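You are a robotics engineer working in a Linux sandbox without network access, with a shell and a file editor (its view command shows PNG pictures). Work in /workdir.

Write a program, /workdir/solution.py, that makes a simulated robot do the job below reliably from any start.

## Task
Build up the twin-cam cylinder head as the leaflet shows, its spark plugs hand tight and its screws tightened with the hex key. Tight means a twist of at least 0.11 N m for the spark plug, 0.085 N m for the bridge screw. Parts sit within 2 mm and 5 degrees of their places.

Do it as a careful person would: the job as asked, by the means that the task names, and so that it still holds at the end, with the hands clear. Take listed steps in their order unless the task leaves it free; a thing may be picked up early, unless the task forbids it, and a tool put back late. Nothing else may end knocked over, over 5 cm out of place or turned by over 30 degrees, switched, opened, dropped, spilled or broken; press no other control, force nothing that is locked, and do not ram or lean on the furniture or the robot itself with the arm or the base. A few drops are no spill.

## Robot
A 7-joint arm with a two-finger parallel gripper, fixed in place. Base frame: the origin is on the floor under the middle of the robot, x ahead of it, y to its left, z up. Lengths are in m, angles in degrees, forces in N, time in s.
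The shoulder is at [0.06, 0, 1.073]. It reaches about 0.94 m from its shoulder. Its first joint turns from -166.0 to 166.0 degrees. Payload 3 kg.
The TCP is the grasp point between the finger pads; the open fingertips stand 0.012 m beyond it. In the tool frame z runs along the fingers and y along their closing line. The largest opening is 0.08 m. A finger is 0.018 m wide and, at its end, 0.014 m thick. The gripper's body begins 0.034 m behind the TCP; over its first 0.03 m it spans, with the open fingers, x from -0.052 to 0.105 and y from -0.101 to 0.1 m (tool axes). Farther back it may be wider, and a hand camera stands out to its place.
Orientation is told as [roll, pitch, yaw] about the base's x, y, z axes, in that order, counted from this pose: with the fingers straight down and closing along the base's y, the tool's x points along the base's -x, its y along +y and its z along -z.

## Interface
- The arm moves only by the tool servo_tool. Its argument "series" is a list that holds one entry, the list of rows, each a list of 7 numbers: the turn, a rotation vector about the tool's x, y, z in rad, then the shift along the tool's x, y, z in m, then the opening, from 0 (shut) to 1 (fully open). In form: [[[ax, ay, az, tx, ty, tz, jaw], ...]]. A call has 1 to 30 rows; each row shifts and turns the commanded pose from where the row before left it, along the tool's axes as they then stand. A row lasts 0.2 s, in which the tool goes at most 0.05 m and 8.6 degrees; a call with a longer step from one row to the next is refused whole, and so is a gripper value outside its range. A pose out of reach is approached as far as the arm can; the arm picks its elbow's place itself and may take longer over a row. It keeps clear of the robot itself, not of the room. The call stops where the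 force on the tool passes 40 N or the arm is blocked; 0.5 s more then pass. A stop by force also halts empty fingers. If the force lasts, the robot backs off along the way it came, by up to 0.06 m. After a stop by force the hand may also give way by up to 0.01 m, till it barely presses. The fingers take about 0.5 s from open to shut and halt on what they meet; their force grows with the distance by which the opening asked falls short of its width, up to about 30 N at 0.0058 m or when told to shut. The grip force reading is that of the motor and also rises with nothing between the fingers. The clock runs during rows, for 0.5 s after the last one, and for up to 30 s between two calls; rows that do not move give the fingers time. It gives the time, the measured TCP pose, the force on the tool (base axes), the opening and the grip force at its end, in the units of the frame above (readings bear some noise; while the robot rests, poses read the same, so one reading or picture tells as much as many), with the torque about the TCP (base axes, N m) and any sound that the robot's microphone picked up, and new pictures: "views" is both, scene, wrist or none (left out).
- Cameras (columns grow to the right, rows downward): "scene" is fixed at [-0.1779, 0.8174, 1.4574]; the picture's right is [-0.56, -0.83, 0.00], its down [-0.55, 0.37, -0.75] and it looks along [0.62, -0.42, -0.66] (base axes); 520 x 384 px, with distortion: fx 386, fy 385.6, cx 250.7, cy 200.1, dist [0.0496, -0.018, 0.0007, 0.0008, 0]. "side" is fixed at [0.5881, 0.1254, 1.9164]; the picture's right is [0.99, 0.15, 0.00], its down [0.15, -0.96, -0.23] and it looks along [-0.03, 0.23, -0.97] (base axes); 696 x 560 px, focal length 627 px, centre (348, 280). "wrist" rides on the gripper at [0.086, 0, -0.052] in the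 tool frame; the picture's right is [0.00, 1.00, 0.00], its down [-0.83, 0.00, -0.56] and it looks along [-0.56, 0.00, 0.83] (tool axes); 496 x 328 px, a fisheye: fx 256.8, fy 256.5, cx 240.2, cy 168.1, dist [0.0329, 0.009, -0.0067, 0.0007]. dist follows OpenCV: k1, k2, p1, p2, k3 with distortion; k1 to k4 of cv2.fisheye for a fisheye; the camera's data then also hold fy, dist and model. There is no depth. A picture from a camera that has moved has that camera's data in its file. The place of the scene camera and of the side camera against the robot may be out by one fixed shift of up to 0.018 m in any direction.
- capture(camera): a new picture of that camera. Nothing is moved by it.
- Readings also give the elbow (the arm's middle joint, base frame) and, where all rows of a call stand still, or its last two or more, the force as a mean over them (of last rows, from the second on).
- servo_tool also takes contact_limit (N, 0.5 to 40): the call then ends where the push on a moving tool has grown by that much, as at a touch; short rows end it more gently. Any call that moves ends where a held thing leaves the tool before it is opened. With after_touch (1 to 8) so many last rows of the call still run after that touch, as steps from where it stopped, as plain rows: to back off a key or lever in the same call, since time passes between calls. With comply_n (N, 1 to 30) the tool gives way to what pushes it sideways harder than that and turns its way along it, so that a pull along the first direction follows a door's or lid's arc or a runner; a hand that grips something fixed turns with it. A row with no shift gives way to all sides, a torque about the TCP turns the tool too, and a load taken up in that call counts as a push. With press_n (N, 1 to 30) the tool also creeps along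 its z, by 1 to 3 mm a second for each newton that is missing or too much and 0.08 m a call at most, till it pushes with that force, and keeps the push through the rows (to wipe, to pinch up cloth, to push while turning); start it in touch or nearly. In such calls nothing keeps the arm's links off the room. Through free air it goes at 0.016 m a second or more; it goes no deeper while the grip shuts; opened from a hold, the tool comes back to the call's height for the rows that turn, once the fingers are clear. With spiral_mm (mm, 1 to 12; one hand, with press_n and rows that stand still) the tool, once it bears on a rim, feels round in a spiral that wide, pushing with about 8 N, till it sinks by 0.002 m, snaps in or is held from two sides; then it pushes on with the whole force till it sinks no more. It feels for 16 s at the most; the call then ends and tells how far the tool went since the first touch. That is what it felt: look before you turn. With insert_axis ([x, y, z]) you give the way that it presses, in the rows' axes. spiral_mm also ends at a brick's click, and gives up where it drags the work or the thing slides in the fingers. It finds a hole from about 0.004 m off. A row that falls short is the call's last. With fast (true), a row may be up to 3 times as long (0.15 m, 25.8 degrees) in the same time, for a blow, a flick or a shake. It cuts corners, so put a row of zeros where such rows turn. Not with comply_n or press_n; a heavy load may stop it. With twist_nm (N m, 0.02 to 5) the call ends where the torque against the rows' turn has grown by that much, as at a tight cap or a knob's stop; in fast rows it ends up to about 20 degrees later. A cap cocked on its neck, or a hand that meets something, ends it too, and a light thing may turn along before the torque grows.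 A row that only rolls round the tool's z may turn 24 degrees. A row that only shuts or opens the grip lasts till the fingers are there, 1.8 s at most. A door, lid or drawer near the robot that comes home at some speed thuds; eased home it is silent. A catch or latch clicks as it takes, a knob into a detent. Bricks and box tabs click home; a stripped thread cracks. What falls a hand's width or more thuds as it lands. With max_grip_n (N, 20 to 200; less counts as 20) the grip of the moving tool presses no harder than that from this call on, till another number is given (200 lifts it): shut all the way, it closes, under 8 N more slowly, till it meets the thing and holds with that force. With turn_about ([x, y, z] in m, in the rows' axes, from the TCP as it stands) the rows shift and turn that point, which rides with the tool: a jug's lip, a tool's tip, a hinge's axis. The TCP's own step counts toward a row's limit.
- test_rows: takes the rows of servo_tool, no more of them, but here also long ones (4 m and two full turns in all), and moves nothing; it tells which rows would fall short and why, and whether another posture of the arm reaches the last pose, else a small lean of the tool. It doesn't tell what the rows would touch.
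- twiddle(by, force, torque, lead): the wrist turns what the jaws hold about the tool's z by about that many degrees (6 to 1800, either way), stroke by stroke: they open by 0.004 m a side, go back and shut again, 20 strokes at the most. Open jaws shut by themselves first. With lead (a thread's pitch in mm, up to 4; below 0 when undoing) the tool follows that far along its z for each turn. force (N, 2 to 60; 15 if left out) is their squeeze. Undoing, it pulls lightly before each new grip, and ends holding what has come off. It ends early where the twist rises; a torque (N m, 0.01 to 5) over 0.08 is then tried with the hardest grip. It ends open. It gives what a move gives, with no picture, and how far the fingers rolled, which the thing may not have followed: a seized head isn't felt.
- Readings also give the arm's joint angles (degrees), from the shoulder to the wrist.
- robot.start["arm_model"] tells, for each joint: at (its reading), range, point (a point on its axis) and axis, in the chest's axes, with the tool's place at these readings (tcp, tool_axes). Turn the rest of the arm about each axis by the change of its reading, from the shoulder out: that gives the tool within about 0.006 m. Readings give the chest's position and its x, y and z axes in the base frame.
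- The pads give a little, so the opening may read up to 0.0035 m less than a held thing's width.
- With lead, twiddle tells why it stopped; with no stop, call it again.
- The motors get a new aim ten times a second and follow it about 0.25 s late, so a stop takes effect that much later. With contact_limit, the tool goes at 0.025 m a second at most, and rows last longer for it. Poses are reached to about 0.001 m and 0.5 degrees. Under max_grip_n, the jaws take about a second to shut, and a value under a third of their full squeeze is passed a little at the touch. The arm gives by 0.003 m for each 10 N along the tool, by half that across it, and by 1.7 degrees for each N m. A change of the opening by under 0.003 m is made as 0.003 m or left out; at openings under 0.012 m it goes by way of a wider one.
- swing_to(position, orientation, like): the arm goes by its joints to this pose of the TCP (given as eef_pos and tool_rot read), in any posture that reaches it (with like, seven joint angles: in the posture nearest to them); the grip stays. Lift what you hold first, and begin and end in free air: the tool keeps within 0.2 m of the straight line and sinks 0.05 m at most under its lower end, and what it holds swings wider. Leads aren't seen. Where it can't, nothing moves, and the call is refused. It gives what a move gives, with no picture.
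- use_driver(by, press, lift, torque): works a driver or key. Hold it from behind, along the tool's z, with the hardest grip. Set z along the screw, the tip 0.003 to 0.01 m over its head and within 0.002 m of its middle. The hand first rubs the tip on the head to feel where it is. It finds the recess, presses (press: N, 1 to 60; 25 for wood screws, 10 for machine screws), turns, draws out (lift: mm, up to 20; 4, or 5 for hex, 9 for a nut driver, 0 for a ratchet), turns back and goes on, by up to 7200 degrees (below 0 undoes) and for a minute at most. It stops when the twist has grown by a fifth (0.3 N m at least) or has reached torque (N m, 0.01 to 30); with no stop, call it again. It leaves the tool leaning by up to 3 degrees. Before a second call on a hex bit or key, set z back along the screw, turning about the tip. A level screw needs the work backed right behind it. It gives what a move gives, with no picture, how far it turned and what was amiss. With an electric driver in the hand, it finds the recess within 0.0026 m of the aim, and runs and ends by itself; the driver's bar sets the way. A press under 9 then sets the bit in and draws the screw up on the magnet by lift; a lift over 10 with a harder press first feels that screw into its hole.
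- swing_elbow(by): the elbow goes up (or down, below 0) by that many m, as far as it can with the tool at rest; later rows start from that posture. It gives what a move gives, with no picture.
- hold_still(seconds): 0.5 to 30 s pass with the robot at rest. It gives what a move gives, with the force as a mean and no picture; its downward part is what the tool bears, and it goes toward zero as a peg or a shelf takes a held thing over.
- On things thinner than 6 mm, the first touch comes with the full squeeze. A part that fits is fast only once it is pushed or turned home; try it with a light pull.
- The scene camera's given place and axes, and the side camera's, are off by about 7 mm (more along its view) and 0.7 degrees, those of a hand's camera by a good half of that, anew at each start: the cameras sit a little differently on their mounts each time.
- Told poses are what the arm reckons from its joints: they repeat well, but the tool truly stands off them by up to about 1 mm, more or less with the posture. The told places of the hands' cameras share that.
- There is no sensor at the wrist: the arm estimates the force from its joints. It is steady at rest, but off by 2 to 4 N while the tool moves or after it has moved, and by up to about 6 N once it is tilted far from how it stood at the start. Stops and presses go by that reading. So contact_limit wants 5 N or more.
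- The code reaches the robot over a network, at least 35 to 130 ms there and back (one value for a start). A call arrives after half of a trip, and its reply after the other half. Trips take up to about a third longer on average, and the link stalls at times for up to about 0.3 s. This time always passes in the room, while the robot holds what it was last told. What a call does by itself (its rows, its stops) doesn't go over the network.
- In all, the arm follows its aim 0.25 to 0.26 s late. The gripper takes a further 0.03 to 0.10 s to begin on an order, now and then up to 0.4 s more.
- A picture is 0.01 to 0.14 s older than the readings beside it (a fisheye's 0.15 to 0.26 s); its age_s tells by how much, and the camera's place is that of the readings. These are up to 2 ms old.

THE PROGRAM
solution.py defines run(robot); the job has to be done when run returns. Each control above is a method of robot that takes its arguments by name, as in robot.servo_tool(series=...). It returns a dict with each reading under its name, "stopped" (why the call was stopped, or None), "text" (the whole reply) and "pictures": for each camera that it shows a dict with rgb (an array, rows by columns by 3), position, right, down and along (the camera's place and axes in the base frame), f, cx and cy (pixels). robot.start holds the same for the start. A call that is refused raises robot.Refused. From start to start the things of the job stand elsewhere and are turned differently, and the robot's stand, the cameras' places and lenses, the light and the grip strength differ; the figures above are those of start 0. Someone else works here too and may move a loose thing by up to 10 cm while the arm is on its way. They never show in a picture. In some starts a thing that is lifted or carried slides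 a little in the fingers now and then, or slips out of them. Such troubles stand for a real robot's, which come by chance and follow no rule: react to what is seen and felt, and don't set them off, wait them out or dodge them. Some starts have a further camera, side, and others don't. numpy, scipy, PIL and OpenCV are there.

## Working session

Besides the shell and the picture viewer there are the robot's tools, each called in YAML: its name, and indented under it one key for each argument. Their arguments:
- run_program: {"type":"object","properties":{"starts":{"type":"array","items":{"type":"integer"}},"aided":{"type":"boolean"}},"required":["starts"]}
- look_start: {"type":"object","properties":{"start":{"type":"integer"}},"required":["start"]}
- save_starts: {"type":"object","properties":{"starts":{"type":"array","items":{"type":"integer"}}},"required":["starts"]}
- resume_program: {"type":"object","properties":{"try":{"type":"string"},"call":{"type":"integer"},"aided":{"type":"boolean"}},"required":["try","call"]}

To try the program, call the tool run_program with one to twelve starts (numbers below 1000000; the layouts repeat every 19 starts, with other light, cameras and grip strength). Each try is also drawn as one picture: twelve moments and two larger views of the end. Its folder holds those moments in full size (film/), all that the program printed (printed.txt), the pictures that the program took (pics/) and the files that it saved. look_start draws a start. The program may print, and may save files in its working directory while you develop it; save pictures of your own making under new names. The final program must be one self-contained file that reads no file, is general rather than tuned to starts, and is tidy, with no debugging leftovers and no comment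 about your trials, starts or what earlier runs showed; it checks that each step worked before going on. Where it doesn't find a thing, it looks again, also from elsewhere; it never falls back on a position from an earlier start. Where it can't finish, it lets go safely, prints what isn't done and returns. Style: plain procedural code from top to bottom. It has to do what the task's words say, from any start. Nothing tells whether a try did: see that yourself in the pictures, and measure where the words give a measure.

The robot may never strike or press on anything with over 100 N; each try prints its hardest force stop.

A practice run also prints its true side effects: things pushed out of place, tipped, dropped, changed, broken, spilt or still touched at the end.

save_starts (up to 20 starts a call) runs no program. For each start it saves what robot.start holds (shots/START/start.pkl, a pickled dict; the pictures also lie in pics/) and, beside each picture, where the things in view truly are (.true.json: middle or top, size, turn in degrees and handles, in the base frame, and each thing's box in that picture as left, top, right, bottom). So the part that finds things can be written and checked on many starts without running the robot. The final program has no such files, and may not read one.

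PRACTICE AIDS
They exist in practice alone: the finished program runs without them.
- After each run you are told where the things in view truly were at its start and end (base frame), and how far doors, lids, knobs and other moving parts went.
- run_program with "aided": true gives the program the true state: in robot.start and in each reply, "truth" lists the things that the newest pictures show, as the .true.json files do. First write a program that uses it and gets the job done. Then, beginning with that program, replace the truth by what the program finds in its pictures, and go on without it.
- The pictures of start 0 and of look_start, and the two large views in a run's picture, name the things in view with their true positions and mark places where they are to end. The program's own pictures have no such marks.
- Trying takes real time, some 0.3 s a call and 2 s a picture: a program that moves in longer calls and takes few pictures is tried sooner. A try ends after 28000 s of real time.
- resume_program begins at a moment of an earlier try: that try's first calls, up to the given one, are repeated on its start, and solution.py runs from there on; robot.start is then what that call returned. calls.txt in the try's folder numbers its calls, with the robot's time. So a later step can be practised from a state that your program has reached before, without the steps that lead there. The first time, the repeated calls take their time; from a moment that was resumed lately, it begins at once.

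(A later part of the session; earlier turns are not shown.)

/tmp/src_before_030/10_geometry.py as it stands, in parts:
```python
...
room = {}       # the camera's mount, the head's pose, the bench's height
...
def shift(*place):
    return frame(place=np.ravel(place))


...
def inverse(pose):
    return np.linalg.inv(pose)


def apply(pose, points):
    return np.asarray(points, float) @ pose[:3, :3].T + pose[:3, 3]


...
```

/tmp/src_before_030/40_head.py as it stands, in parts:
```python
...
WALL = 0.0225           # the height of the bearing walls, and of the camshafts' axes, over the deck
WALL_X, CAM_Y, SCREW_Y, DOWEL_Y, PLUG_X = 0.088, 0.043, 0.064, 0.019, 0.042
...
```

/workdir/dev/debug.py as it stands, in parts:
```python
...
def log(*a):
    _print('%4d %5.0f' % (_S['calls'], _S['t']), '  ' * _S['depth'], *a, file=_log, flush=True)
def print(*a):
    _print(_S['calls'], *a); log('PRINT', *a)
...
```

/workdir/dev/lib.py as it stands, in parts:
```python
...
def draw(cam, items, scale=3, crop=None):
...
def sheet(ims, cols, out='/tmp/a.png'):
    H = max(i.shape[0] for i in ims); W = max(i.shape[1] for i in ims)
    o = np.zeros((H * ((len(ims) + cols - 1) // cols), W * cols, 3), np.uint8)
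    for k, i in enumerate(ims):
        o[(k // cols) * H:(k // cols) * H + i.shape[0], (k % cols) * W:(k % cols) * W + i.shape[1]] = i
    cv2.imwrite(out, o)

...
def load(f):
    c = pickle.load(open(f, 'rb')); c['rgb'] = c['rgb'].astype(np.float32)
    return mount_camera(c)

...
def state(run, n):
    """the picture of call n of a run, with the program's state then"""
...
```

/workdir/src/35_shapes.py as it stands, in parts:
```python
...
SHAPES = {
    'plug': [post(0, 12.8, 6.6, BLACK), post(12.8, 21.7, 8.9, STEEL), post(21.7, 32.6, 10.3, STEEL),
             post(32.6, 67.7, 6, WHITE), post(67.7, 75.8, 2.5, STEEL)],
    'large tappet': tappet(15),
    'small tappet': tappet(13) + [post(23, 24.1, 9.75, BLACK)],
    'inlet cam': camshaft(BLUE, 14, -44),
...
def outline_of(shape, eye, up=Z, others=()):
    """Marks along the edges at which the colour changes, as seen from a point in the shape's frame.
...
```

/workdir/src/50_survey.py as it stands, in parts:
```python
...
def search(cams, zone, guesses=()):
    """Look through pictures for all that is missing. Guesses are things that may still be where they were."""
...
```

```bash
cd /workdir; for r in runs/030_*; do grep -H "passed its limit\|blocked" $r/all.txt | sed 's/rot \[[^]]*\]//; s/T \[[^]]*\]//; s/  */ /g; s|runs/030_||; s/all.txt//' | cut -c1-230; done; for a in "030_start65 575 660" "030_start51 565 600"; do echo "== $a"; W=170 dev/lg $a 'refit\|forget\|look_round\|recover\|gauge\|use_driver\|find_again' | head -40; done
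```

```text
start48/:269 servo_tool 836.5 <24.1 -37.2 23.4|-0.00 0.26 -0.97> F [-3.1 -0.4 2.8] open 0.0 g 0.0 J [-13 28 2 121 8 16 -19] {'contact_limit': 8} 10 stopped in row 9: force passed its limit at 40 N (the readings are from after the 
start49/:480 servo_tool 1351.2 <-79.0 -68.9 54.7|-0.56 0.29 -0.78> F [ 0. -0.9 1.1] open 17.9 g 2.8 J [ 17 19 26 132 64 31 -127] {} 3 stopped in row 1: force passed its limit at 44 N (the readings are from after the stop); the com
start49/:505 servo_tool 1409.1 <-75.6 -79.4 50.4|-0.53 0.63 -0.57> F [ 1.3 0.2 -0.1] open 0.0 g 19.0 J [ 1 21 40 136 112 29 -155] {'press_n': 10, 'insert_axis': [0.8151277957303743, 0.001011035861920584, 0.5792802900446614], 'spir
start52/:318 servo_tool 926.2 <54.8 -39.7 23.2|-0.20 0.16 -0.97> F [-2.2 -1.1 1.2] open 0.0 g 0.1 J [ 33 17 -2 140 32 10 -50] {'contact_limit': 8} 2 stopped in row 2: force passed its limit at 40 N (the readings are from after the
start52/:606 use_driver 2187.8 <88.0 64.4 151.7|0.01 0.01 -1.00> F [-2. -1.9 -1.2] open 16.3 g 33.9 J [ 5 16 16 114 -6 51 -93] {'by': 3600, 'press': 10, 'lift': 5, 'torque': 0.25} stopped: force passed its limit at 40 N (the readi
start60/:575 use_driver 1758.2 <-87.1 64.6 156.0|-0.00 -0.01 -1.00> F [-0.3 1.2 3. ] open 16.3 g 41.9 J [ 8 26 -1 96 1 58 -53] {'by': 3600, 'press': 10, 'lift': 5, 'torque': 0.25} stopped: force passed its limit at 40 N (the readi
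== 030_start65 575 660
 576 1738 * swing_elbow <134.4 133.6 -21.9|0.06 0.06 -1> out of reach, approached as far as the arm can: row 1
 579 1744 lower -> 0.000288 <134.9 134.0 -67.5|0.06 0.06 -1> off [ 0.3 -0.7 0.3]
 580 1745 grasp -> None grip(use 1 w 31) n332 open 30.4
 583 1756 lower -> -0.0001365 <-365.7 -189.0 -66.9|-0.04 0.08 -1> off [-0.1 0.2 -0.1]
 592 1780 FOUND screw<-378.2 -197.2 -79.4|0.85 0.52 0.10> TRUE-me [-0. 0.7 -0.1] tilt 84 me 84.0
 592 1780 best_pick -> {cost=2.895 thing=screw<-378.2 -197.2 -79.4|0.85 0.52 0.10> number=2 tool=<-353.9 -182.4 -65.4|-0.54 -0.33 -0.78> way=} 
 592 1780 approach screw<-378.2 -197.2 -79.4|0.85 0.52 0.10> <-353.9 -182.4 -65.4|-0.54 -0.33 -0.78> 0.017 
 597 1790 lower -> -0.0006327 <-353.3 -182.5 -66.0|-0.54 -0.33 -0.78> off [ 0.5 -0.7 -0.6]
 598 1792 grasp -> None grip(use 0 w 10) n2 open 8.6
 599 1793 insert <95.0 -72.4 59.5|-0.45 0.54 -0.71> 0.0108
 606 1807 lower -> 0.0002982 <94.6 -71.6 60.4|-0.46 0.54 -0.71> off [0.2 0.2 0.3]
 609 1812 sits -> True 
 609 1812 install screw <88.0 64.0 20.7|0 0 1> 0.009 0.0108
 609 1812 best_pick -> {cost=inf} 
 609 1812 best_pick -> {cost=inf} 
 609 1812 plan_drag -> {cost=inf} 
 609 1812 rake screw ..
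 609 1812 plan_stroke -> {gain=0.003} 
 609 1812 plan_stroke -> {gain=0.003} 
 609 1812 plan_stroke -> {gain=0.003} 
 609 1812 plan_stroke -> {gain=0.003} 
 615 1861 search -> None missing ['screw']
 623 1877 search -> None missing ['screw']
 623 1877 PRINT Trying again: the screw lies where neither the hand nor the key gets at it
 623 1877 take_stock [[-0.17 0.27 ..] [-0.02 0.35 [0.42 0.25 -0.25 -0.42]] [0.12 0.27 ..]]
 658 1954 FOUND screw<156.5 -153.6 -79.3|-0.06 0.99 0.10> TRUE-me [-0.2 0.7 -0.3] tilt 84 me 84.1
 658 1954 best_pick -> {cost=inf} 
 658 1954 best_pick -> {cost=18.1 thing=screw<156.5 -153.6 -79.3|-0.06 0.99 0.10> number=354 tool=<148.7 -138.4 -66.3|-0.06 0.02 -1> way=} 
 658 1954 approach screw<156.5 -153.6 -79.3|-0.06 0.99 0.10> <148.7 -138.4 -66.3|-0.06 0.02 -1> 0.038 
== 030_start51 565 600
 571 2190 tighten_screw -> True 
 571 2190 return_key
 571 2190 stow <394.0 -25.9 33.3|0 0 -1>
 571 2190 insert <394.0 -25.9 33.3|0 0 -1> 0.03 stand<394.1 -25.9 -81.7|0 0 1>
 581 2211 FOUND stand<392.2 -26.5 -81.6|0 0 1> 
 581 2211 PRINT Trying again: the stand is not where it was
 581 2211 return_key
 581 2211 stow <392.2 -26.5 33.4|0 0 -1>
 581 2211 insert <392.2 -26.5 33.4|0 0 -1> 0.03 stand<392.2 -26.5 -81.6|0 0 1>
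 590 2230 lower -> 0.001892 <394.3 -26.0 31.2|0 0 -1> off [0.2 0. 1.9]
 599 2255 wind_up
 600 2260 PRINT end t=2260 cpu=190
```

```bash
cd /workdir; grep "FOUND screw" runs/030_start65/log.txt | head -8 | cut -c1-150;  awk '$1>=264 && $1<=273' runs/030_start48/all.txt | sed 's/rot \[[^]]*\]//; s/T \[[^]]*\]//; s/  */ /g' | cut -c1-330; awk '$1>=314 && $1<=320' runs/030_start52/all.txt | sed 's/rot \[[^]]*\]//; s/T \[[^]]*\]//; s/  */ /g' | cut -c1-250; for r in runs/030_*; do echo $r $(grep -c "tighten_screw -> True" $r/log.txt) $(grep -c "tighten_screw -> False" $r/log.txt) $(grep -c "second_look -> False" $r/log.txt) $(grep -c "sits -> False" $r/log.txt) $(grep -c "press_home -> False" $r/log.txt) $(grep -c "tighten_plug -> False" $r/log.txt); done
```

```text
  53   119      FOUND screw<87.8 85.8 -74.4|-0.40 0.91 -0.08> TRUE-me [0.8 1.7 2.7] tilt 107 me 94.4
  53   119      FOUND screw<-348.7 103.2 -43.1|-0.03 -0.01 -1.00> TRUE-me [431.6  -1.6 -14.5] tilt 107 me 178.1
  53   119      FOUND screw<251.3 -46.7 -79.4|-0.14 -0.98 0.10> TRUE-me [-93.8 -75.9  -0.1] tilt 84 me 84.0
  53   119      FOUND screw<275.8 -43.4 -79.3|0.30 -0.95 0.10> TRUE-me [-125.1  -79.8   -0.2] tilt 84 me 84.0
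 543  1613              FOUND screw<118.0 109.6 -79.3|-0.60 0.79 0.10> TRUE-me [ 0.6  1.  -0.2] tilt 84 me 84.0
 553  1662              FOUND screw<146.0 124.0 -79.5|-0.63 0.77 0.10> TRUE-me [ 0.6  0.2 -0.1] tilt 84 me 84.0
 592  1780              FOUND screw<-378.2 -197.2 -79.4|0.85 0.52 0.10> TRUE-me [-0.   0.7 -0.1] tilt 84 me 84.0
 658  1954          FOUND screw<156.5 -153.6 -79.3|-0.06 0.99 0.10> TRUE-me [-0.2  0.7 -0.3] tilt 84 me 84.1
264 servo_tool 824.1 <24.2 -44.9 12.6|0.00 0.00 -1.00> F [0.4 0.5 0.3] open 32.9 g 0.0 J [ -37 35 26 111 -23 39 -176] {} 3 
265 servo_tool 825.4 <23.8 -44.7 52.8|0.00 0.00 -1.00> F [ 0.2 -0.1 -2.4] open 32.9 g 0.0 J [ -38 30 28 112 -21 43 -178] {} 3 
266 servo_tool 831.9 <24.7 -37.3 63.0|-0.00 0.26 -0.97> F [-0.3 -0.8 0.6] open 32.9 g 0.0 J [-12 23 1 122 8 20 -19] {} 28 
267 servo_tool 833.3 <24.8 -37.4 63.1|-0.00 0.26 -0.97> F [-0.5 -0.6 0.8] open 0.0 g 22.9 J [-12 23 1 122 8 20 -19] {} 3 
268 servo_tool 834.1 <24.3 -37.7 43.9|0.01 0.26 -0.97> F [-1.1 -0.8 0.2] open 0.0 g 22.4 J [-12 26 1 122 8 18 -18] {} 1 
269 servo_tool 836.5 <24.1 -37.2 23.4|-0.00 0.26 -0.97> F [-3.1 -0.4 2.8] open 0.0 g 0.0 J [-13 28 2 121 8 16 -19] {'contact_limit': 8} 10 stopped in row 9: force passed its limit at 40 N (the readings are from after the stop); the commanded pose is now the measured one
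270 servo_tool 837.8 <24.1 -37.0 23.4|-0.00 0.26 -0.96> F [-4.1 0. 7.1] open 0.0 g 0.0 J [-13 28 2 121 8 16 -19] {'contact_limit': 8} 3 
271 servo_tool 839.0 <24.7 -37.2 60.1|-0.00 0.26 -0.97> F [-1.4 -0.9 0.2] open 0.0 g 0.1 J [-12 24 1 122 8 20 -19] {} 3 
272 servo_tool 842.4 <-191.2 -138.4 -10.9|-0.21 0.26 -0.94> F [-0.8 -0.7 0.5] open 0.0 g 0.0 J [-18 25 27 142 16 -1 -51] {} 12 
273 servo_tool 844.2 <-191.1 -138.4 -10.7|-0.21 0.26 -0.94> F [-0.9 -0.9 0.4] open 80.0 g 0.0 J [-18 25 27 142 16 -1 -51] {'views': 'wrist'} 4 
314 servo_tool 920.3 <56.0 -39.1 62.4|-0.20 0.16 -0.97> F [-2.2 -0.3 0.8] open 33.0 g 0.2 J [ 33 11 -3 142 24 15 -43] {} 24 
315 servo_tool 921.7 <55.8 -39.2 62.6|-0.19 0.17 -0.97> F [-1. 0.3 1.8] open 0.0 g 26.4 J [ 34 10 -4 142 23 15 -42] {} 3 
316 servo_tool 922.5 <54.6 -39.4 43.9|-0.20 0.16 -0.97> F [-1.6 -2.5 -0.3] open 0.0 g 26.0 J [ 35 14 -5 141 29 13 -47] {} 1 
317 servo_tool 925.3 <54.5 -39.3 23.2|-0.20 0.16 -0.97> F [-2.3 -2.7 -0.2] open 0.0 g 26.4 J [ 33 17 -2 140 32 10 -50] {'contact_limit': 8} 10 stopped in row 10: force changed by as much as was asked; the commanded pose now lies on the row's line, as
318 servo_tool 926.2 <54.8 -39.7 23.2|-0.20 0.16 -0.97> F [-2.2 -1.1 1.2] open 0.0 g 0.1 J [ 33 17 -2 140 32 10 -50] {'contact_limit': 8} 2 stopped in row 2: force passed its limit at 40 N (the readings are from after the stop); the commanded pose is
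319 servo_tool 927.3 <55.0 -39.4 62.9|-0.20 0.16 -0.97> F [-2. -0.5 -0.5] open 0.0 g 0.0 J [ 36 10 -6 142 25 15 -44] {} 3 
320 servo_tool 934.4 <-346.3 -30.4 1.1|0.00 0.01 -1.00> F [-0.7 -2.9 1.4] open 0.0 g 0.1 J [ 55 69 -1 45 0 66 -40] {} 17 
runs/030_start39 4 0 2 0 0 0
runs/030_start40 4 0 0 0 0 0
runs/030_start42 4 4 0 1 0 0
runs/030_start48 4 3 1 2 0 0
runs/030_start49 0 0 1 2 0 0
runs/030_start50 4 0 1 0 0 0
runs/030_start51 4 1 0 0 0 0
runs/030_start52 4 2 0 0 0 0
runs/030_start57 4 0 0 1 0 0
runs/030_start60 4 1 0 1 0 0
runs/030_start62 4 0 0 0 0 0
runs/030_start65 4 0 0 0 0 0
```

```bash
cd /workdir; for r in 42 48 52; do echo == $r; grep "use_driver\|tighten_screw\|held thing" runs/030_start$r/log.txt | sed 's/F \[[^]]*\]//; s/  */ /g; s/the commanded pose.*//; s/|-\?0.0[0-9] -\?0.0[0-9] -\?1.00>/>/' | cut -c1-210; done
```

```text
== 42
 77 209 * servo_tool <-381.9 -103.1 -19.3|0.52 0.10 -0.85> stopped in row 5: the held thing left the tool; 
 663 1921 * servo_tool <-267.0 -76.6 -10.2|0.35 -0.41 -0.84> stopped in row 8: the held thing left the tool; 
 734 2101 tighten_screw screw<-88.0 -64.0 20.7> 135
 748 2188 * use_driver <-87.5 -64.0 157.9> turned: 404.0
 749 2234 * use_driver <-88.7 -64.1 155.4> turned: 787.0
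 750 2290 * use_driver <-88.3 -65.1 147.1> turned: 822.0 | stopped: the twist has grown
 751 2293 tighten_screw -> True 
 751 2293 tighten_screw screw<-88.0 64.0 20.7> 135
 759 2360 * use_driver <-87.0 65.8 155.9> turned: 0.0 | stopped: the bit has found no recess
 760 2364 tighten_screw -> False 
 760 2364 tighten_screw screw<88.0 -64.0 20.7> 135
 768 2432 * use_driver <87.0 -64.1 155.6> turned: 0.0 | stopped: the bit has found no recess
 769 2435 tighten_screw -> False 
 769 2435 tighten_screw screw<88.0 64.0 20.7> 135
 777 2512 * use_driver <86.7 64.9 156.8> turned: 431.0
 779 2570 * use_driver <87.6 64.3 154.7> turned: 664.0
 781 2629 * use_driver <88.1 64.2 151.6> turned: 752.0
 783 2671 * use_driver <87.9 64.2 145.2> turned: 262.0 | stopped: the twist has grown
 784 2675 tighten_screw -> True 
 784 2675 tighten_screw screw<-88.0 64.0 20.7> 60
 791 2743 * use_driver <-89.1 63.5 154.9> turned: 464.0
 793 2806 * use_driver <-85.8 64.7 152.3> turned: 0.0 | stopped: the bit has found no recess
 794 2810 tighten_screw -> False 
 794 2810 tighten_screw screw<88.0 -64.0 20.7> 60
 802 2890 * use_driver <87.5 -64.3 153.0> turned: 653.0
 804 2950 * use_driver <87.6 -64.3 152.1> turned: 371.0
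 806 3004 * use_driver <88.5 -63.8 150.1> turned: 101.0
 808 3055 * use_driver <89.2 -62.9 149.2> turned: 101.0
 810 3082 * use_driver <87.4 -63.4 142.6> turned: 17.0 | stopped: the twist has grown
 811 3086 tighten_screw -> True 
 811 3086 tighten_screw screw<-88.0 64.0 20.7> 170
 848 3242 * use_driver <-86.3 62.4 156.1> turned: 0.0 | stopped: the bit has found no recess
 849 3245 tighten_screw -> False 
 849 3245 tighten_screw screw<-88.0 64.0 20.7> 100
 857 3317 * use_driver <-87.8 64.6 157.6> turned: 111.0
 858 3373 * use_driver <-88.1 63.7 155.0> turned: 795.0
 859 3407 * use_driver <-88.8 63.9 146.6> turned: 501.0 | stopped: the twist has grown
 860 3410 tighten_screw -> True 
== 48
 372 1110 * servo_tool <208.3 55.8 9.9> stopped in row 4: the held thing left the tool; 
 535 1488 tighten_screw screw<-88.0 -64.0 20.7> 135
 571 1629 * use_driver <-88.9 -65.5 158.4> turned: 806.0
 572 1676 * use_driver <-87.7 -65.7 155.3> turned: 919.0
 574 1730 * use_driver <-88.9 -65.7 148.1> turned: 210.0 | stopped: the twist has grown
 575 1734 tighten_screw -> True 
 575 1734 tighten_screw screw<-88.0 64.0 20.7> 135
 583 1816 * use_driver <-87.6 64.5 157.0> turned: 915.0
 585 1873 * use_driver <-88.9 63.9 154.7> turned: 713.0
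 587 1923 * use_driver <-87.6 63.2 147.4> turned: 528.0 | stopped: the twist has grown
 588 1926 tighten_screw -> True 
 588 1926 tighten_screw screw<88.0 -64.0 20.7> 135
 594 2006 * use_driver <87.8 -64.7 157.0> turned: 462.0
 596 2070 * use_driver <87.4 -65.0 151.3> turned: 0.0 | stopped: the bit has found no recess
 597 2073 tighten_screw -> False 
 597 2073 tighten_screw screw<88.0 64.0 20.7> 135
 605 2141 * use_driver <86.7 63.2 156.5> turned: 695.0
 607 2199 * use_driver <86.4 63.2 154.5> turned: 722.0
 609 2272 * use_driver <86.8 62.5 153.2> turned: 91.0
 611 2336 * use_driver <88.4 62.6 152.2> turned: 0.0 | stopped: the bit has found no recess
 612 2340 tighten_screw -> False 
 612 2340 tighten_screw screw<88.0 -64.0 20.7> 60
 646 2482 * use_driver <86.9 -66.2 157.2> turned: 91.0
 647 2527 * use_driver <87.1 -64.5 154.8> turned: 814.0
 648 2550 * use_driver <88.2 -65.9 147.2> turned: 358.0 | stopped: the twist has grown
 649 2553 tighten_screw -> True 
 649 2553 tighten_screw screw<88.0 64.0 20.7> 60
 657 2625 * use_driver <92.6 55.1 149.3> turned: 495.0
 659 2660 * use_driver <96.4 57.1 134.0> turned: 393.0 | stopped: the work gives way under the push
 660 2664 tighten_screw -> False 
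 660 2664 tighten_screw screw<88.0 64.0 20.7> 170
 668 2730 * use_driver <87.3 63.4 152.5> turned: 121.0
 670 2753 * use_driver <87.7 62.1 145.7> turned: 195.0 | stopped: the twist has grown
 671 2757 tighten_screw -> True 
== 52
 546 1458 tighten_screw screw<-88.0 -64.0 20.7> 135
 561 1544 * use_driver <-87.5 -63.3 154.0> turned: 555.0
 562 1592 * use_driver <-87.3 -64.8 159.0> turned: 784.0
 563 1631 * use_driver <-88.1 -64.4 149.7> turned: 716.0 | stopped: the twist has grown
 564 1635 tighten_screw -> True 
 564 1635 tighten_screw screw<-88.0 64.0 20.7> 135
 572 1710 * use_driver <-87.7 63.3 160.6> turned: 391.0
 573 1758 * use_driver <-87.6 64.1 157.7> turned: 867.0
 574 1804 * use_driver <-87.7 64.5 156.2> turned: 736.0
 575 1823 * use_driver <-87.5 64.5 149.6> turned: 214.0 | stopped: the twist has grown
 576 1827 tighten_screw -> True 
 576 1827 tighten_screw screw<88.0 -64.0 20.7> 135
 584 1893 * use_driver <87.6 -64.2 159.4> turned: 757.0
 585 1940 * use_driver <87.8 -63.2 158.1> turned: 858.0
 586 1983 * use_driver <88.2 -63.8 149.7> turned: 610.0 | stopped: the twist has grown
 587 1986 tighten_screw -> True 
 587 1986 tighten_screw screw<88.0 64.0 20.7> 135
 595 2062 * use_driver <88.7 62.3 159.3> turned: 0.0 | stopped: the bit has found no recess
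 596 2065 tighten_screw -> False 
 596 2065 tighten_screw screw<88.0 64.0 20.7> 60
 604 2133 * use_driver <87.0 64.5 159.4> turned: 814.0
 605 2181 * use_driver <88.5 63.6 157.0> turned: 725.0
 606 2188 * use_driver <88.0 64.4 151.7> stopped: force passed its limit at 40 N (the readings are from after the stop); 
 607 2191 tighten_screw -> False 
 607 2191 tighten_screw screw<88.0 64.0 20.7> 170
 612 2244 * use_driver <88.1 63.8 149.5> turned: 670.0 | stopped: the twist has grown
 613 2247 tighten_screw -> True 
```

```bash
cd /workdir/dev; cat > t72.py <<'E'
from lib import *
import os
for d in sorted(glob.glob('/workdir/runs/%s_*'%sys.argv[1])):
    best={}
    for f in sorted(glob.glob(d+'/c[0-9]*.pkl'))[-25:]:
        cam,(a,r,t),truth=pickle.load(open(f,'rb'))
        for x in truth:
            if 'screw' in x['name']:
                p=apply(inverse(r['head']),np.array(x['centre']))*1000
                if abs(abs(p[0])-88)<5 and abs(abs(p[1])-64)<5: best[(np.sign(p[0]),np.sign(p[1]))]=(f[-8:-4],round(p[2],1))
    print(os.path.basename(d),{'%+d%+d'%k:v for k,v in sorted(best.items())})
E
python3 t72.py 030; ls ../runs/030_start42/film
```

```text
030_start39 {'+1-1': ('0786', np.float64(31.3)), '+1+1': ('0786', np.float64(31.3))}
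030_start40 {'-1-1': ('0748', np.float64(31.2)), '-1+1': ('0748', np.float64(31.2))}
030_start42 {'-1+1': ('0877', np.float64(31.1)), '+1-1': ('0877', np.float64(31.1))}
030_start48 {'+1-1': ('0715', np.float64(31.8)), '+1+1': ('0715', np.float64(31.8))}
030_start49 {}
030_start50 {'-1-1': ('0629', np.float64(31.7)), '+1+1': ('0629', np.float64(31.7))}
030_start51 {'-1+1': ('0599', np.float64(30.8)), '+1+1': ('0599', np.float64(30.8))}
030_start52 {'-1+1': ('0627', np.float64(31.3)), '+1+1': ('0627', np.float64(31.3))}
030_start57 {'-1-1': ('0725', np.float64(31.0)), '+1+1': ('0725', np.float64(31.0))}
030_start60 {'-1-1': ('0627', np.float64(31.4)), '+1+1': ('0627', np.float64(31.4))}
030_start62 {'-1+1': ('0845', np.float64(31.0)), '+1+1': ('0845', np.float64(31.0))}
030_start65 {'-1+1': ('0770', np.float64(31.1)), '+1-1': ('0744', np.float64(31.1)), '+1+1': ('0770', np.float64(31.1))}
00_0s.png
01_56s.png
02_119s.png
03_228s.png
04_429s.png
05_677s.png
06_1167s.png
07_1441s.png
08_1782s.png
09_2234s.png
10_2813s.png
11_3453s.png
```

```bash
cd /workdir; cat src/30_edges.py; sed -n 1,155p src/10_geometry.py | grep -A4 "^def \|^[A-Za-z_, ]* = " | grep "^def \|^[A-Za-z_, ]* = \|\"\"\"" | cut -c1-170; sed -n 80,135p src/40_head.py; cat src/45_find_head.py
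```

```text
# ---------------------------------------------------------------- fitting outlines to pictures
# A mark is a row of nine numbers: a point of an outline, the outline's direction there, and the
# change of colour that is to be expected from its left side to its right side.

LIGHTER = np.full(3, 3 ** -0.5)
WARMER = unit([1, 0.2, -1.2])


def line_marks(a, b, change, n):
    a, b = np.array(a, float), np.array(b, float)
    points = a + ((np.arange(n) + 0.5) / n)[:, None] * (b - a)
    return np.hstack([points, np.tile(unit(b - a), (n, 1)), np.tile(change, (n, 1))])


def ring_marks(centre, r, change, n):
    """Marks round a level circle; the change is from inside to outside."""
    a = np.linspace(0, 2 * np.pi, n, endpoint=False)
    out = np.stack([np.cos(a), np.sin(a), 0 * a], 1)
    return np.hstack([centre + r * out, np.cross(Z, out), np.tile(change, (n, 1))])


def rectangle_marks(centre, half_x, half_y, change, step):
    """Marks round a level rectangle; the change is from inside to outside."""
    corners = centre + np.array([[-1, -1, 0], [1, -1, 0], [1, 1, 0], [-1, 1, 0]]) * [half_x, half_y, 0]
    return np.vstack([line_marks(a, b, change, max(3, int(np.linalg.norm(b - a) / step)))
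                      for a, b in zip(corners, np.roll(corners, -1, 0))])


def find_edges(cam, marks, pose, reach):
    """Look across each mark for its edge. Gives the pixels found, their normals, which marks show, and which were found."""
    at = project(cam, apply(pose, marks[:, :3]))
    along = unit(project(cam, apply(pose, marks[:, :3] + 1e-4 * marks[:, 3:6])) - at)
    across = np.stack([-along[:, 1], along[:, 0]], 1)
    steps = np.arange(-reach - 2, reach + 2.01, 0.25)
    profile = sample(cam['rgb'], at[:, None] + steps[None, :, None] * across[:, None])
    slope = 4 * gaussian_filter1d((profile * marks[:, None, 6:]).sum(2), 2.5, axis=1, order=1)[:, 7:-7]
    steps, every = steps[7:-7], np.arange(len(at))
    peaks = (slope[:, 1:-1] >= slope[:, :-2]) & (slope[:, 1:-1] >= slope[:, 2:])
    best = (slope[:, 1:-1] * peaks * np.exp(-0.5 * (steps[1:-1] / reach) ** 2)).argmax(1) + 1
    before, top, after = slope[every, best - 1], slope[every, best], slope[every, best + 1]
    offset = steps[best] + 0.125 * np.clip((before - after) / np.minimum(before - 2 * top + after, -1e-6), -2, 2)
    shows = sample(cam['clear'], at[None])[0] > 0.99
    return at + offset[:, None] * across, across, shows, shows & peaks[every, best - 1] & (top > 4)


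def fit_pose(cams, outline, pose, slack, reaches=(6, 4, 2.5, 2), axes=None):
    """Move a pose so that the outline lies on edges in the pictures.

    outline(eye) gives the marks as seen from a point in the thing's own frame. slack tells how far the
    pose may be out: three shifts (m) and three turns (degrees) along the axes, about their origin.
    Gives the pose, and the share of the marks in view that lie on an edge.
    """
    axes = shift(pose[:3, 3]) if axes is None else axes
    scale = np.concatenate([slack[:3], np.radians(slack[3:])])
    local, x, share = inverse(axes) @ pose, np.zeros(6), 0.0
    for reach in reaches:
        seen, shown = [], 0
        for cam in cams:
            marks = outline(apply(inverse(pose), cam['pose'][:3, 3]))
            pixels, across, shows, found = find_edges(cam, marks, pose, reach)
            seen.append((cam, marks[found, :3], pixels[found], across[found]))
            shown += shows.sum()

        def misses(x):
            moved = axes @ nudge(x * scale) @ local
            return np.concatenate([((project(c, apply(moved, p)) - q) * n).sum(1) for c, p, q, n in seen])

        if len(misses(x)) < 8:
            return pose, 0.0
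        for _ in range(5):
            miss = misses(x)
            slope = np.stack([(misses(x + 1e-3 * e) - miss) / 1e-3 for e in np.eye(6)], 1)
            weighted = slope.T / (1 + (miss / (0.25 * reach)) ** 2)
            x = x - np.linalg.solve(weighted @ slope + np.eye(6), weighted @ miss + x)
        pose = axes @ nudge(x * scale) @ local
        share = (np.abs(misses(x)) < 0.9).sum() / max(shown, 1)
    return pose, share


def edge_strength(cam, marks, poses):
    """For each pose and mark, how plainly the picture shows that edge there, from 0 to 1."""
    at, ahead = (project(cam, points @ poses[:, :3, :3].transpose(0, 2, 1) + poses[:, None, :3, 3])
                 for points in (marks[:, :3], marks[:, :3] + 1e-4 * marks[:, 3:6]))
    across = 1.5 * unit(ahead - at)[..., ::-1] * [-1, 1]
    soft = cv2.GaussianBlur(cam['rgb'], (0, 0), 1)
    change = ((sample(soft, at + across) - sample(soft, at - across)) * marks[:, 6:]).sum(2)
    return np.clip(change / 35, 0, 1) * sample(cam['clear'], at)


def best_shift(cam, marks, pose, reach):
    """The shift in pixels that brings the marks onto the strongest edges."""
    at = project(cam, apply(pose, marks[:, :3]))
    along = unit(project(cam, apply(pose, marks[:, :3] + 1e-4 * marks[:, 3:6])) - at)
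    across = 2 * np.stack([-along[:, 1], along[:, 0]], 1)
    soft = cv2.GaussianBlur(cam['rgb'], (0, 0), 1.2)
    shifts = grid(reach, reach, 1)[..., :2].reshape(-1, 1, 2)
    change = ((sample(soft, at + across + shifts) - sample(soft, at - across + shifts)) * marks[:, 6:]).sum(2)
    return shifts[(np.clip(change, -50, 50) * sample(cam['clear'], at + shifts)).sum(1).argmax(), 0]


X, Y, Z = np.eye(3)
SHOULDER = np.array([0.06, 0.0, 1.073])
STRETCH = 0.716                 # from the shoulder to the wrist, with the elbow nearly straight
arm = {}        # the robot, its newest readings and its kinematics
room = {}       # the camera's mount, the head's pose, the bench's height
things = []     # what has been found: kind, pose, and whether it is fitted
    """A step did not work out, and may be tried again."""
def unit(v):
    v = np.asarray(v, float)
def frame(rotation=np.eye(3), place=(0, 0, 0)):
    pose = np.eye(4)
def shift(*place):
def turn(axis, degrees):
def nudge(x):
    """The pose of a shift x[:3] and a rotation vector x[3:6] (rad)."""
def inverse(pose):
def apply(pose, points):
def angle(a, b):
def heading(v):
def wrap(degrees):
def azimuth(place):
def radius(place):
def apart(a, b):
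    """How far two poses differ: m and degrees."""
    d = inverse(a) @ b
def swing(a, b):
    """The shortest turn that takes direction a to direction b."""
    across = np.cross(a, b)
DOWN = turn(Y, 180)     # the tool with its fingers straight down
def posture(place, spin, lean=0.0):
    """A tool pose: spun from the radial direction, its fingers leaning outward."""
def camera(picture):
    axes = np.array([picture['right'], picture['down'], picture['along']], float).T
def project(cam, points):
    q = apply(inverse(cam['pose']), points)
    k, r = cam['dist'], np.hypot(q[..., 0], q[..., 1]) + 1e-12
        t = np.minimum(np.arctan2(r, q[..., 2]), 1.45)
        bent = t * (1 + k[0] * t ** 2 + k[1] * t ** 4 + k[2] * t ** 6 + k[3] * t ** 8)
        t = np.minimum(r / np.maximum(q[..., 2], 1e-6), 1.5)
        bent = t * (1 + k[0] * t ** 2 + k[1] * t ** 4)
def rays(cam, pixels):
    u = (np.asarray(pixels, float) - cam['centre']) / cam['focal']
    k, bent = cam['dist'], np.linalg.norm(u, axis=-1) + 1e-12
    t = bent
        higher = k[2] * t ** 6 + k[3] * t ** 8 if cam['fisheye'] else 0
        t = bent / (1 + k[0] * t ** 2 + k[1] * t ** 4 + higher)
    t = t if cam['fisheye'] else np.arctan(t)
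    local = np.concatenate([u * (np.sin(t) / bent)[..., None], np.cos(t)[..., None]], -1)
def on_level(cam, pixels, z):
    way, eye = rays(cam, pixels), cam['pose'][:3, 3]
def sample(image, pixels):
    """The image's values at these pixels; zero outside it."""
    flat = pixels.reshape(int(np.prod(pixels.shape[:-2])), pixels.shape[-2], 2).astype(np.float32)
    values = cv2.remap(image, flat[..., 0], flat[..., 1], cv2.INTER_LINEAR) if flat.size else np.zeros(0)
def grid(half_x, half_y, step):
    x, y = np.meshgrid(np.arange(-half_x, half_x + step / 2, step), np.arange(-half_y, half_y + step / 2, step))

def match_deck(cam, guess):
    """The head's rough pose from the pattern of its bores, and how well that pattern matches."""
    patch = grid(0.074, 0.07, 0.002)
    pattern = np.ones(patch.shape[:2], np.float32)
    for x, y, r, shade in ([(x, CAM_Y, 0.0155, 0.5) for x in BORE_X] + [(x, -CAM_Y, 0.0135, 0.5) for x in BORE_X]
                           + [(x, 0, 0.007, 0.1) for x in (-PLUG_X, PLUG_X)]):
        pattern[np.linalg.norm(patch - [x, y, 0], axis=2) < r] = shade
    pattern, grey, best = cv2.GaussianBlur(pattern, (0, 0), 1), cam['rgb'].min(2), (0, None)
    for yaw in range(0, 180, 2):
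        area = apply(shift(guess) @ turn(Z, yaw), grid(0.2, 0.2, 0.002))
        match = cv2.matchTemplate(sample(grey, project(cam, area)), pattern, cv2.TM_CCOEFF_NORMED)
        row, column = np.unravel_index(match.argmax(), match.shape)
        if match[row, column] > best[0]:
            best = match[row, column], shift(area[row + len(patch) // 2, column + len(patch[0]) // 2]) @ turn(Z, yaw)
    if best[1] is None:
        return best
    label = grid(0.006, 0.006, 0.002)
    inlet, exhaust = (sample(cam['rgb'], project(cam, apply(best[1], label + [0, y, 0]))).mean((0, 1)) for y in (0.0625, -0.0625))
    return best[0], best[1] @ turn(Z, 0 if (exhaust - inlet) @ WARMER > 0 else 180)


def calibrate(cams):
    """Find the camera's true mount and the head's pose together, from the bores and the finger pads in all pictures."""
    marks = head_marks()
    mounts = np.array([inverse(cam['reading']) @ cam['told'] for cam in cams])
    room['told mount'] = frame(Rotation.from_matrix(mounts[:, :3, :3]).mean().as_matrix(), mounts[:, :3, 3].mean(0))
    for first in (True, False, False):
        seen, shares = [], []
        for cam in map(mount_camera, cams):
            pads, whole = pad_marks(cam['opening']), dict(cam, clear=np.ones_like(cam['clear']))
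            for view, outline, pose, slack in ((cam, marks, room['head'], (0.01, 0.01, 0.01, 1, 1, 2)),
                                               (whole, pads, cam['tool'], (0.008, 0.008, 0.008, 0.1, 0.1, 0.5))):
                if first:
                    middle = apply(pose, outline[:, :3].mean(0))
                    way = rays(view, project(view, middle) + best_shift(view, outline, pose, 32))
                    eye = cam['pose'][:3, 3]
                    pose = shift(eye + way * np.linalg.norm(middle - eye) - middle) @ pose
                pose, share = fit_pose([view], lambda eye: outline, pose, slack, (9, 6, 4, 2.5, 2) if first else (3, 2))
                pixels, across, _, found = find_edges(view, outline, pose, 2)
                if share > 0.4:
                    seen.append((cam, outline is pads, outline[found, :3], pixels[found], across[found]))
                shares.append(share)

        def misses(x):
            mount, head = room['mount'] @ nudge(x), room['head'] @ nudge([*x[6:9], 0, 0, x[9]])
            parts = [((project(dict(cam, pose=cam['tool'] @ mount), apply(cam['tool'] if on_hand else head, points)) - pixels)
                      * across).sum(1) * (1.5 if on_hand else 1) for cam, on_hand, points, pixels, across in seen]
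            return np.concatenate(parts + [x * 50])

        x = least_squares(misses, np.zeros(10), loss='soft_l1', f_scale=0.7, x_scale=0.001).x
        room['mount'], room['head'] = room['mount'] @ nudge(x), room['head'] @ nudge([*x[6:9], 0, 0, x[9]])
    room['bench'] = room['head'][2, 3] - DECK
    return np.median(shares) > 0.5 and np.median(np.abs(misses(np.zeros(10)))) < 0.8



def viewpoint(target, distance, spin=0.0, lean=0.0):
    """The tool pose at which the hand's camera looks at a point from this distance."""
    pose = posture(target, spin, lean)
    return shift(-pose[:3, :3] @ apply(room['mount'], distance * Z)) @ pose


def start_up(robot):
    start = robot.start
    arm.update(robot=robot, model=start['arm_model'], chest=np.array(start['chest position']),
               jaw=1.0, load=None, failed=[], blocked=[], aim=np.eye(4))
    take_readings(start)
    room.clear()
    things.clear()
    room['bench'] = 0.74
    room['told mount'] = room['mount'] = inverse(arm['pose']) @ camera(start['pictures']['wrist'])['pose']


def glances():
    """Pictures that may show the head: first those of the fixed cameras, then the hand's from all round the robot."""
    for name in ('scene', 'side'):
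        if name in arm['robot'].start['pictures']:
            yield camera(arm['robot'].start['pictures'][name])
    for yaw in (0, 45, 90, 135, -45, -90, -135):
        travel(viewpoint(apply(turn(Z, yaw), (0.65, 0, room['bench'])), 0.45, 0, -10), 0.3)
        yield look()


def measure_head(cam):
    """Take pictures from all round the head, and fix its pose and the camera's mount by them."""
    cams, middle = [cam], room['head'][:3, 3]
    for spin in (-100, -30, 45, 120, 195):
        travel(posture(middle + 0.1 * Z, spin), DECK + 0.1)
        cams.append(look())
    for leans in ((25, 15), (-25, -15, -5)):
        views = [viewpoint(middle, 0.2, 0, lean) for lean in leans]
        travel(views[solve_joints(views)[1].argmax()], DECK + 0.1)
        cams.append(look())
    learn_wood(cams)
    return calibrate(cams)


def find_head():
    bench, mount = room['bench'], room['mount']
    for guess in map(spot_green_plate, glances()):
        if guess is not None:
            travel(viewpoint(guess, 0.32, 0, -10), 0.21)
            cam = look()
            score, room['head'] = match_deck(cam, guess)
            if score > 0.4 and measure_head(cam):
                things.append(dict(kind='head', pose=room['head'], fitted=True))
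                return
            room.update(bench=bench, mount=mount)
            del room['head']
    raise Lost('the cylinder head is not to be found')
```

```bash
cd /workdir; for r in 39 48 50; do grep -B1 "second_look -> False" runs/030_start$r/log.txt | grep refit | sed 's/  */ /g' | cut -c1-150; done; cat dev/ed.py; python3 - <<'E'
import pickle,glob
f=sorted(glob.glob('/workdir/runs/030_start42/c[0-9]*.pkl'))[-1]
cam,st,truth=pickle.load(open(f,'rb'))
for t in truth: print({k:v for k,v in t.items() if k!='box'})
E
```

```text
 372 1074 refit -> 0.7431 exhaust cam<0.5 -43.1 22.9|-0.00 0.08 1.00> [cam367 cam369 cam372] TRUE-me [-1.3 0.6 -0.6] tilt 1 me 4.8
 388 1122 refit -> 0.7354 exhaust cam<0.4 -43.4 22.6|-0.00 -0.14 0.99> [cam384 cam386 cam388] TRUE-me [-1.3 0.8 -0.3] tilt 4 me 8.1
 348 1038 refit -> 0.7425 exhaust cam<0.4 -42.9 22.8|-0.00 -0.07 1.00> [cam343 cam345 cam348] TRUE-me [-1.7 -0.6 0. ] tilt 5 me 3.8
 320 944 refit -> 0.8018 inlet cam<0.4 42.7 23.0|0.00 0.09 1.00> [cam316 cam318 cam320] TRUE-me [-0.6 0.8 -0.3] tilt 5 me 5.0
def sub(f,a,b,n=1):
    import glob
    f=glob.glob('/workdir/src/'+f+'*')[0]
    s=open(f).read(); assert s.count(a)>=1,(f,a)
    assert n==0 or s.count(a)==1,('many',f,a)
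    open(f,'w').write(s.replace(a,b))
def cut(f,a,b,new=''):
    """replace from a up to (not including) b; b None = end"""
    import glob
    f=glob.glob('/workdir/src/'+f+'*')[0]
    s=open(f).read(); i=s.index(a); j=len(s) if b is None else s.index(b,i+1)
    open(f,'w').write(s[:i]+new+s[j:])
{'name': 'large tappet', 'centre': [0.596, 0.256, 0.819], 'size': [0.03, 0.03, 0.024], 'yaw': -167.0, 'tilt': 0, 'foot_top_z': [0.807, 0.831]}
{'name': 'large tappet', 'centre': [0.656, 0.197, 0.819], 'size': [0.03, 0.03, 0.024], 'yaw': -174.0, 'tilt': 0, 'foot_top_z': [0.807, 0.831]}
{'name': 'large tappet', 'centre': [0.68, 0.172, 0.819], 'size': [0.03, 0.03, 0.024], 'yaw': 25.0, 'tilt': 0, 'foot_top_z': [0.807, 0.831]}
{'name': 'large tappet', 'centre': [0.621, 0.232, 0.819], 'size': [0.03, 0.03, 0.024], 'yaw': -147.0, 'tilt': 0, 'foot_top_z': [0.807, 0.831]}
{'name': 'small tappet', 'centre': [0.536, 0.196, 0.819], 'size': [0.026, 0.026, 0.024], 'yaw': 101.0, 'tilt': 0, 'foot_top_z': [0.807, 0.831]}
{'name': 'small tappet', 'centre': [0.62, 0.111, 0.819], 'size': [0.026, 0.026, 0.024], 'yaw': -48.0, 'tilt': 0, 'foot_top_z': [0.807, 0.831]}
{'name': 'small tappet', 'centre': [0.561, 0.171, 0.819], 'size': [0.026, 0.026, 0.024], 'yaw': 138.0, 'tilt': 0, 'foot_top_z': [0.807, 0.831]}
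{'name': 'small tappet', 'centre': [0.595, 0.136, 0.819], 'size': [0.026, 0.026, 0.024], 'yaw': 132.0, 'tilt': 0, 'foot_top_z': [0.807, 0.831]}
{'name': 'inlet camshaft', 'centre': [0.629, 0.223, 0.844], 'size': [0.227, 0.051, 0.051], 'yaw': -45.0, 'tilt': 0, 'foot_top_z': [0.819, 0.87]}
{'name': 'exhaust camshaft', 'centre': [0.572, 0.159, 0.844], 'size': [0.216, 0.051, 0.051], 'yaw': -45.0, 'tilt': 2, 'foot_top_z': [0.818, 0.871]}
{'name': 'bearing bridge', 'centre': [0.546, 0.246, 0.853], 'size': [0.018, 0.144, 0.018], 'yaw': -45.0, 'tilt': 0, 'foot_top_z': [0.844, 0.862]}
{'name': 'bearing bridge', 'centre': [0.67, 0.122, 0.853], 'size': [0.018, 0.144, 0.018], 'yaw': -45.0, 'tilt': 0, 'foot_top_z': [0.844, 0.862]}
{'name': 'spark plug', 'centre': [0.638, 0.154, 0.848], 'size': [0.024, 0.02, 0.076], 'yaw': 39.0, 'tilt': 0, 'foot_top_z': [0.81, 0.886]}
{'name': 'spark plug', 'centre': [0.578, 0.214, 0.848], 'size': [0.024, 0.02, 0.076], 'yaw': -65.0, 'tilt': 0, 'foot_top_z': [0.81, 0.886]}
{'name': 'bridge screw', 'centre': [0.625, 0.076, 0.853], 'size': [0.01, 0.01, 0.031], 'yaw': -27.0, 'tilt': 0, 'foot_top_z': [0.837, 0.868]}
{'name': 'bridge screw', 'centre': [0.591, 0.291, 0.853], 'size': [0.01, 0.01, 0.031], 'yaw': -65.0, 'tilt': 0, 'foot_top_z': [0.837, 0.868]}
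```

```bash
cd /workdir/dev; cat > t73.py <<'E'
from lib import *
import os
for pat in sys.argv[1:]:
  for d in sorted(glob.glob('/workdir/runs/%s_*'%pat)):
    cams={}; br={}; tap=[]
    fs=sorted(glob.glob(d+'/c[0-9]*.pkl'))
    for f in fs[-12:]:
        cam,(a,r,t),truth=pickle.load(open(f,'rb'))
        for x in truth:
            p=apply(inverse(r['head']),np.array(x['centre']))*1000
            if 'camshaft' in x['name']: cams[x['name'][:2]]=(x['tilt'],p.round(1).tolist())
            if 'bearing' in x['name']: br[np.sign(p[0])]=(x['tilt'],p.round(1).tolist())
    print(os.path.basename(d),cams,list(br.values()))
E
python3 t73.py 028 030
```

```text
028_start19 {'in': (0, [-13.0, 44.1, 22.8]), 'ex': (1, [-7.4, -42.1, 22.8])} [(0, [-87.3, 1.0, 32.8]), (0, [88.8, 0.3, 32.8])]
028_start2 {'in': (0, [-13.3, 42.9, 22.7]), 'ex': (2, [-7.5, -43.1, 22.7])} [(0, [-88.4, 0.1, 32.7]), (0, [87.6, -0.3, 32.7])]
028_start23 {'in': (1, [-14.2, 43.1, 22.2]), 'ex': (0, [-8.6, -43.2, 22.2])} [(0, [-88.5, -0.0, 32.2]), (0, [86.9, -0.1, 32.2])]
028_start25 {'in': (3, [-14.0, 43.7, 22.4]), 'ex': (2, [-8.4, -42.6, 22.4])} [(0, [-88.2, 0.6, 31.4]), (0, [87.8, -0.3, 31.4])]
028_start26 {'in': (2, [-14.2, 42.7, 22.8]), 'ex': (1, [-8.8, -43.3, 22.8])} [(0, [-89.0, -0.7, 31.8]), (0, [87.0, 0.2, 31.8])]
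028_start27 {'in': (1, [-12.8, 42.7, 22.3]), 'ex': (1, [-7.1, -43.5, 22.3])} [(0, [-88.4, -0.4, 32.3]), (0, [88.4, -0.4, 32.3])]
028_start28 {'in': (4, [-13.2, 43.6, 22.6]), 'ex': (0, [-8.2, -42.4, 22.6])} [(0, [87.8, 0.6, 31.6]), (0, [-88.2, 0.5, 31.6])]
028_start32 {'in': (0, [-13.2, 41.9, 22.4]), 'ex': (4, [-7.5, -42.9, 22.4])} [(0, [88.6, -0.5, 32.4]), (0, [-88.1, -0.5, 31.4])]
028_start34 {'in': (1, [-13.8, 42.7, 22.2]), 'ex': (0, [-7.9, -43.3, 22.2])} [(0, [88.1, -0.3, 31.2]), (0, [-87.9, -0.3, 31.2])]
028_start35 {'in': (0, [-13.1, 42.9, 22.3]), 'ex': (2, [-7.5, -43.4, 22.3])} [(0, [88.0, -0.2, 31.3]), (0, [-87.4, -0.2, 31.3])]
028_start36 {'in': (0, [-13.4, 43.2, 22.4]), 'ex': (1, [-8.0, -43.1, 22.4])} [(0, [87.6, -0.2, 31.4]), (0, [-88.5, -0.5, 32.4])]
028_start37 {'in': (2, [-13.8, 43.1, 22.0]), 'ex': (1, [-7.7, -42.9, 22.0])} [(0, [87.2, 0.2, 32.0]), (0, [-88.8, -0.0, 31.0])]
030_start39 {'in': (0, [-13.4, 43.7, 22.3]), 'ex': (4, [-7.9, -42.6, 22.3])} [(0, [-87.8, 0.7, 31.3]), (0, [87.6, 0.4, 31.3])]
030_start40 {'in': (0, [-14.3, 43.5, 22.2]), 'ex': (0, [-8.3, -42.5, 22.2])} [(0, [-88.3, 0.5, 31.2]), (0, [87.7, 0.4, 31.2])]
030_start42 {'in': (0, [-12.3, 42.8, 22.1]), 'ex': (2, [-7.5, -42.8, 22.1])} [(0, [-87.3, 0.5, 31.1]), (0, [88.1, 0.2, 31.1])]
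030_start48 {'in': (1, [-14.3, 42.5, 22.8]), 'ex': (2, [-7.4, -43.5, 22.8])} [(0, [87.6, -0.7, 31.8]), (0, [-88.4, -0.4, 31.8])]
030_start49 {'in': (1, [-14.1, 43.1, 23.1]), 'ex': (15, [-8.6, -43.1, 23.1])} [(0, [87.6, 0.5, 33.1]), (0, [-88.4, 0.1, 33.1])]
030_start50 {'in': (0, [-13.5, 43.5, 22.7]), 'ex': (0, [-7.9, -42.8, 22.7])} [(0, [87.6, 0.3, 31.7]), (0, [-87.8, 0.4, 31.7])]
030_start51 {'in': (1, [-14.2, 43.9, 21.8]), 'ex': (1, [-8.9, -42.4, 21.8])} [(0, [86.7, 0.4, 30.8]), (0, [-89.3, 0.3, 30.8])]
030_start52 {'in': (2, [-13.3, 43.8, 22.3]), 'ex': (1, [-8.3, -42.2, 22.3])} [(0, [87.7, 0.8, 31.3]), (0, [-88.3, 0.7, 31.3])]
030_start57 {'in': (0, [-13.2, 42.7, 22.0]), 'ex': (0, [-8.3, -42.8, 22.0])} [(0, [-88.2, 0.4, 31.0]), (0, [87.9, -0.5, 31.0])]
030_start60 {'in': (0, [-14.3, 43.5, 22.4]), 'ex': (1, [-8.3, -42.5, 22.4])} [(0, [87.7, 0.5, 31.4]), (0, [-88.3, 0.6, 31.4])]
030_start62 {'in': (1, [-13.3, 42.7, 22.0]), 'ex': (0, [-7.7, -43.6, 22.0])} [(0, [-88.3, -1.1, 31.0]), (0, [87.8, -0.6, 31.0])]
030_start65 {'in': (0, [-12.5, 43.8, 22.1]), 'ex': (2, [-8.5, -42.5, 22.1])} [(0, [-87.5, 1.5, 31.1]), (0, [88.5, 0.3, 31.1])]
```

```bash
cd /workdir; for r in runs/028_* runs/030_*; do echo $(basename $r) $(grep -B1 "second_look ->" $r/log.txt | grep "refit.* cam<" | sed 's/.*refit -> [0-9.]* \(..\).*|-\?[0-9.]* \([-0-9.]*\) [0-9.]*>.*tilt \([0-9]*\) me \([0-9.]*\)/\1:true\3,me\4(\2)/'); done
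```

```text
028_start19 in:true0,me0.2(0.00) ex:true1,me1.8(-0.03)
028_start2 in:true0,me1.2(-0.02) ex:true2,me1.5(0.03)
028_start23 in:true1,me1.3(0.02) ex:true1,me1.4(-0.02)
028_start25 in:true0,me4.9(0.08) in:true3,me1.7(-0.03) ex:true2,me1.8(-0.03)
028_start26 in:true2,me1.0(0.02) ex:true1,me2.5(0.04)
028_start27 in:true1,me0.6(0.01) ex:true2,me4.6(0.08) ex:true8,me4.7(-0.08) ex:true2,me1.8(0.03)
028_start28 in:true4,me2.9(0.05) ex:true7,me8.7(0.15) ex:true0,me1.3(-0.02)
028_start32 in:true2,me4.9(-0.09) in:true1,me1.3(0.02) ex:true5,me4.5(-0.08) ex:true5,me3.9(-0.07)
028_start34 in:true2,me2.2(0.04) ex:true1,me2.9(0.05)
028_start35 in:true0,me3.1(-0.05) ex:true2,me5.0(-0.09)
028_start36 in:true0,me1.8(0.03) ex:true1,me2.2(0.04)
028_start37 in:true2,me1.7(0.03) ex:true1,me0.1(-0.00)
030_start39 in:true0,me1.5(-0.03) ex:true1,me4.8(0.08) ex:true4,me8.1(-0.14) ex:true4,me3.9(0.07)
030_start40 in:true0,me0.3(-0.00) ex:true0,me1.2(-0.02)
030_start42 in:true0,me2.3(-0.04) ex:true2,me2.3(0.04)
030_start48 in:true1,me0.0(-0.00) ex:true5,me3.8(-0.07) ex:true2,me1.9(-0.03)
030_start49 in:true2,me3.8(-0.07) ex:true3,me2.8(-0.05)
030_start50 in:true5,me5.0(0.09) in:true0,me0.9(-0.02) ex:true0,me0.6(0.01)
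030_start51 in:true2,me1.7(0.03) ex:true2,me1.1(-0.02)
030_start52 in:true2,me0.9(0.02) ex:true2,me3.8(0.07)
030_start57 in:true0,me0.9(-0.01) ex:true0,me0.1(0.00)
030_start60 in:true0,me0.3(-0.00) ex:true0,me0.7(0.01)
030_start62 in:true1,me1.8(-0.03) ex:true1,me0.9(-0.02)
030_start65 in:true0,me1.0(0.02) ex:true2,me2.3(-0.04)
```

```bash
cd /workdir/dev; cat > t74.py <<'E'
# collect cam-roll cases
from lib import *
import re, os
cases=[]
for d in sorted(glob.glob('/workdir/runs/028_*')+glob.glob('/workdir/runs/030_*')+glob.glob('/workdir/runs/027_*')):
    L=open(d+'/log.txt').read().split('\n')
    for a,b in zip(L,L[1:]):
        m=re.search(r'refit -> \S+ (\w+ cam)<.*\[cam(\d+) cam(\d+) cam(\d+)\].*tilt (\d+) me ([\d.]+)',a)
        if m and 'second_look ->' in b:
            cases.append((os.path.basename(d)+'/',m[1],[int(m[i]) for i in (2,3,4)],int(m[5]),float(m[6])))
pickle.dump(cases,open('/tmp/rollcases.pkl','wb')); print(len(cases))
run,kind,ns,tr,me=[c for c in cases if c[0]=='030_start39/'][1]
ims=[]
for n in ns:
    cam=state(run,n); seat=room['head']@shift(0,-CAM_Y,WALL)
    m=outline_of(SHAPES[kind],apply(inverse(seat),cam['pose'][:3,3]))
    ims.append(draw(cam,[(apply(seat,m[:,:3]),(0,255,0))],4,(800,420)))
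    ims.append(draw(cam,[(apply(seat,m[:1,:3]*0),(0,255,0))],4,(800,420)))
sheet(ims,2)
E
python3 t74.py
```

```text
60
```

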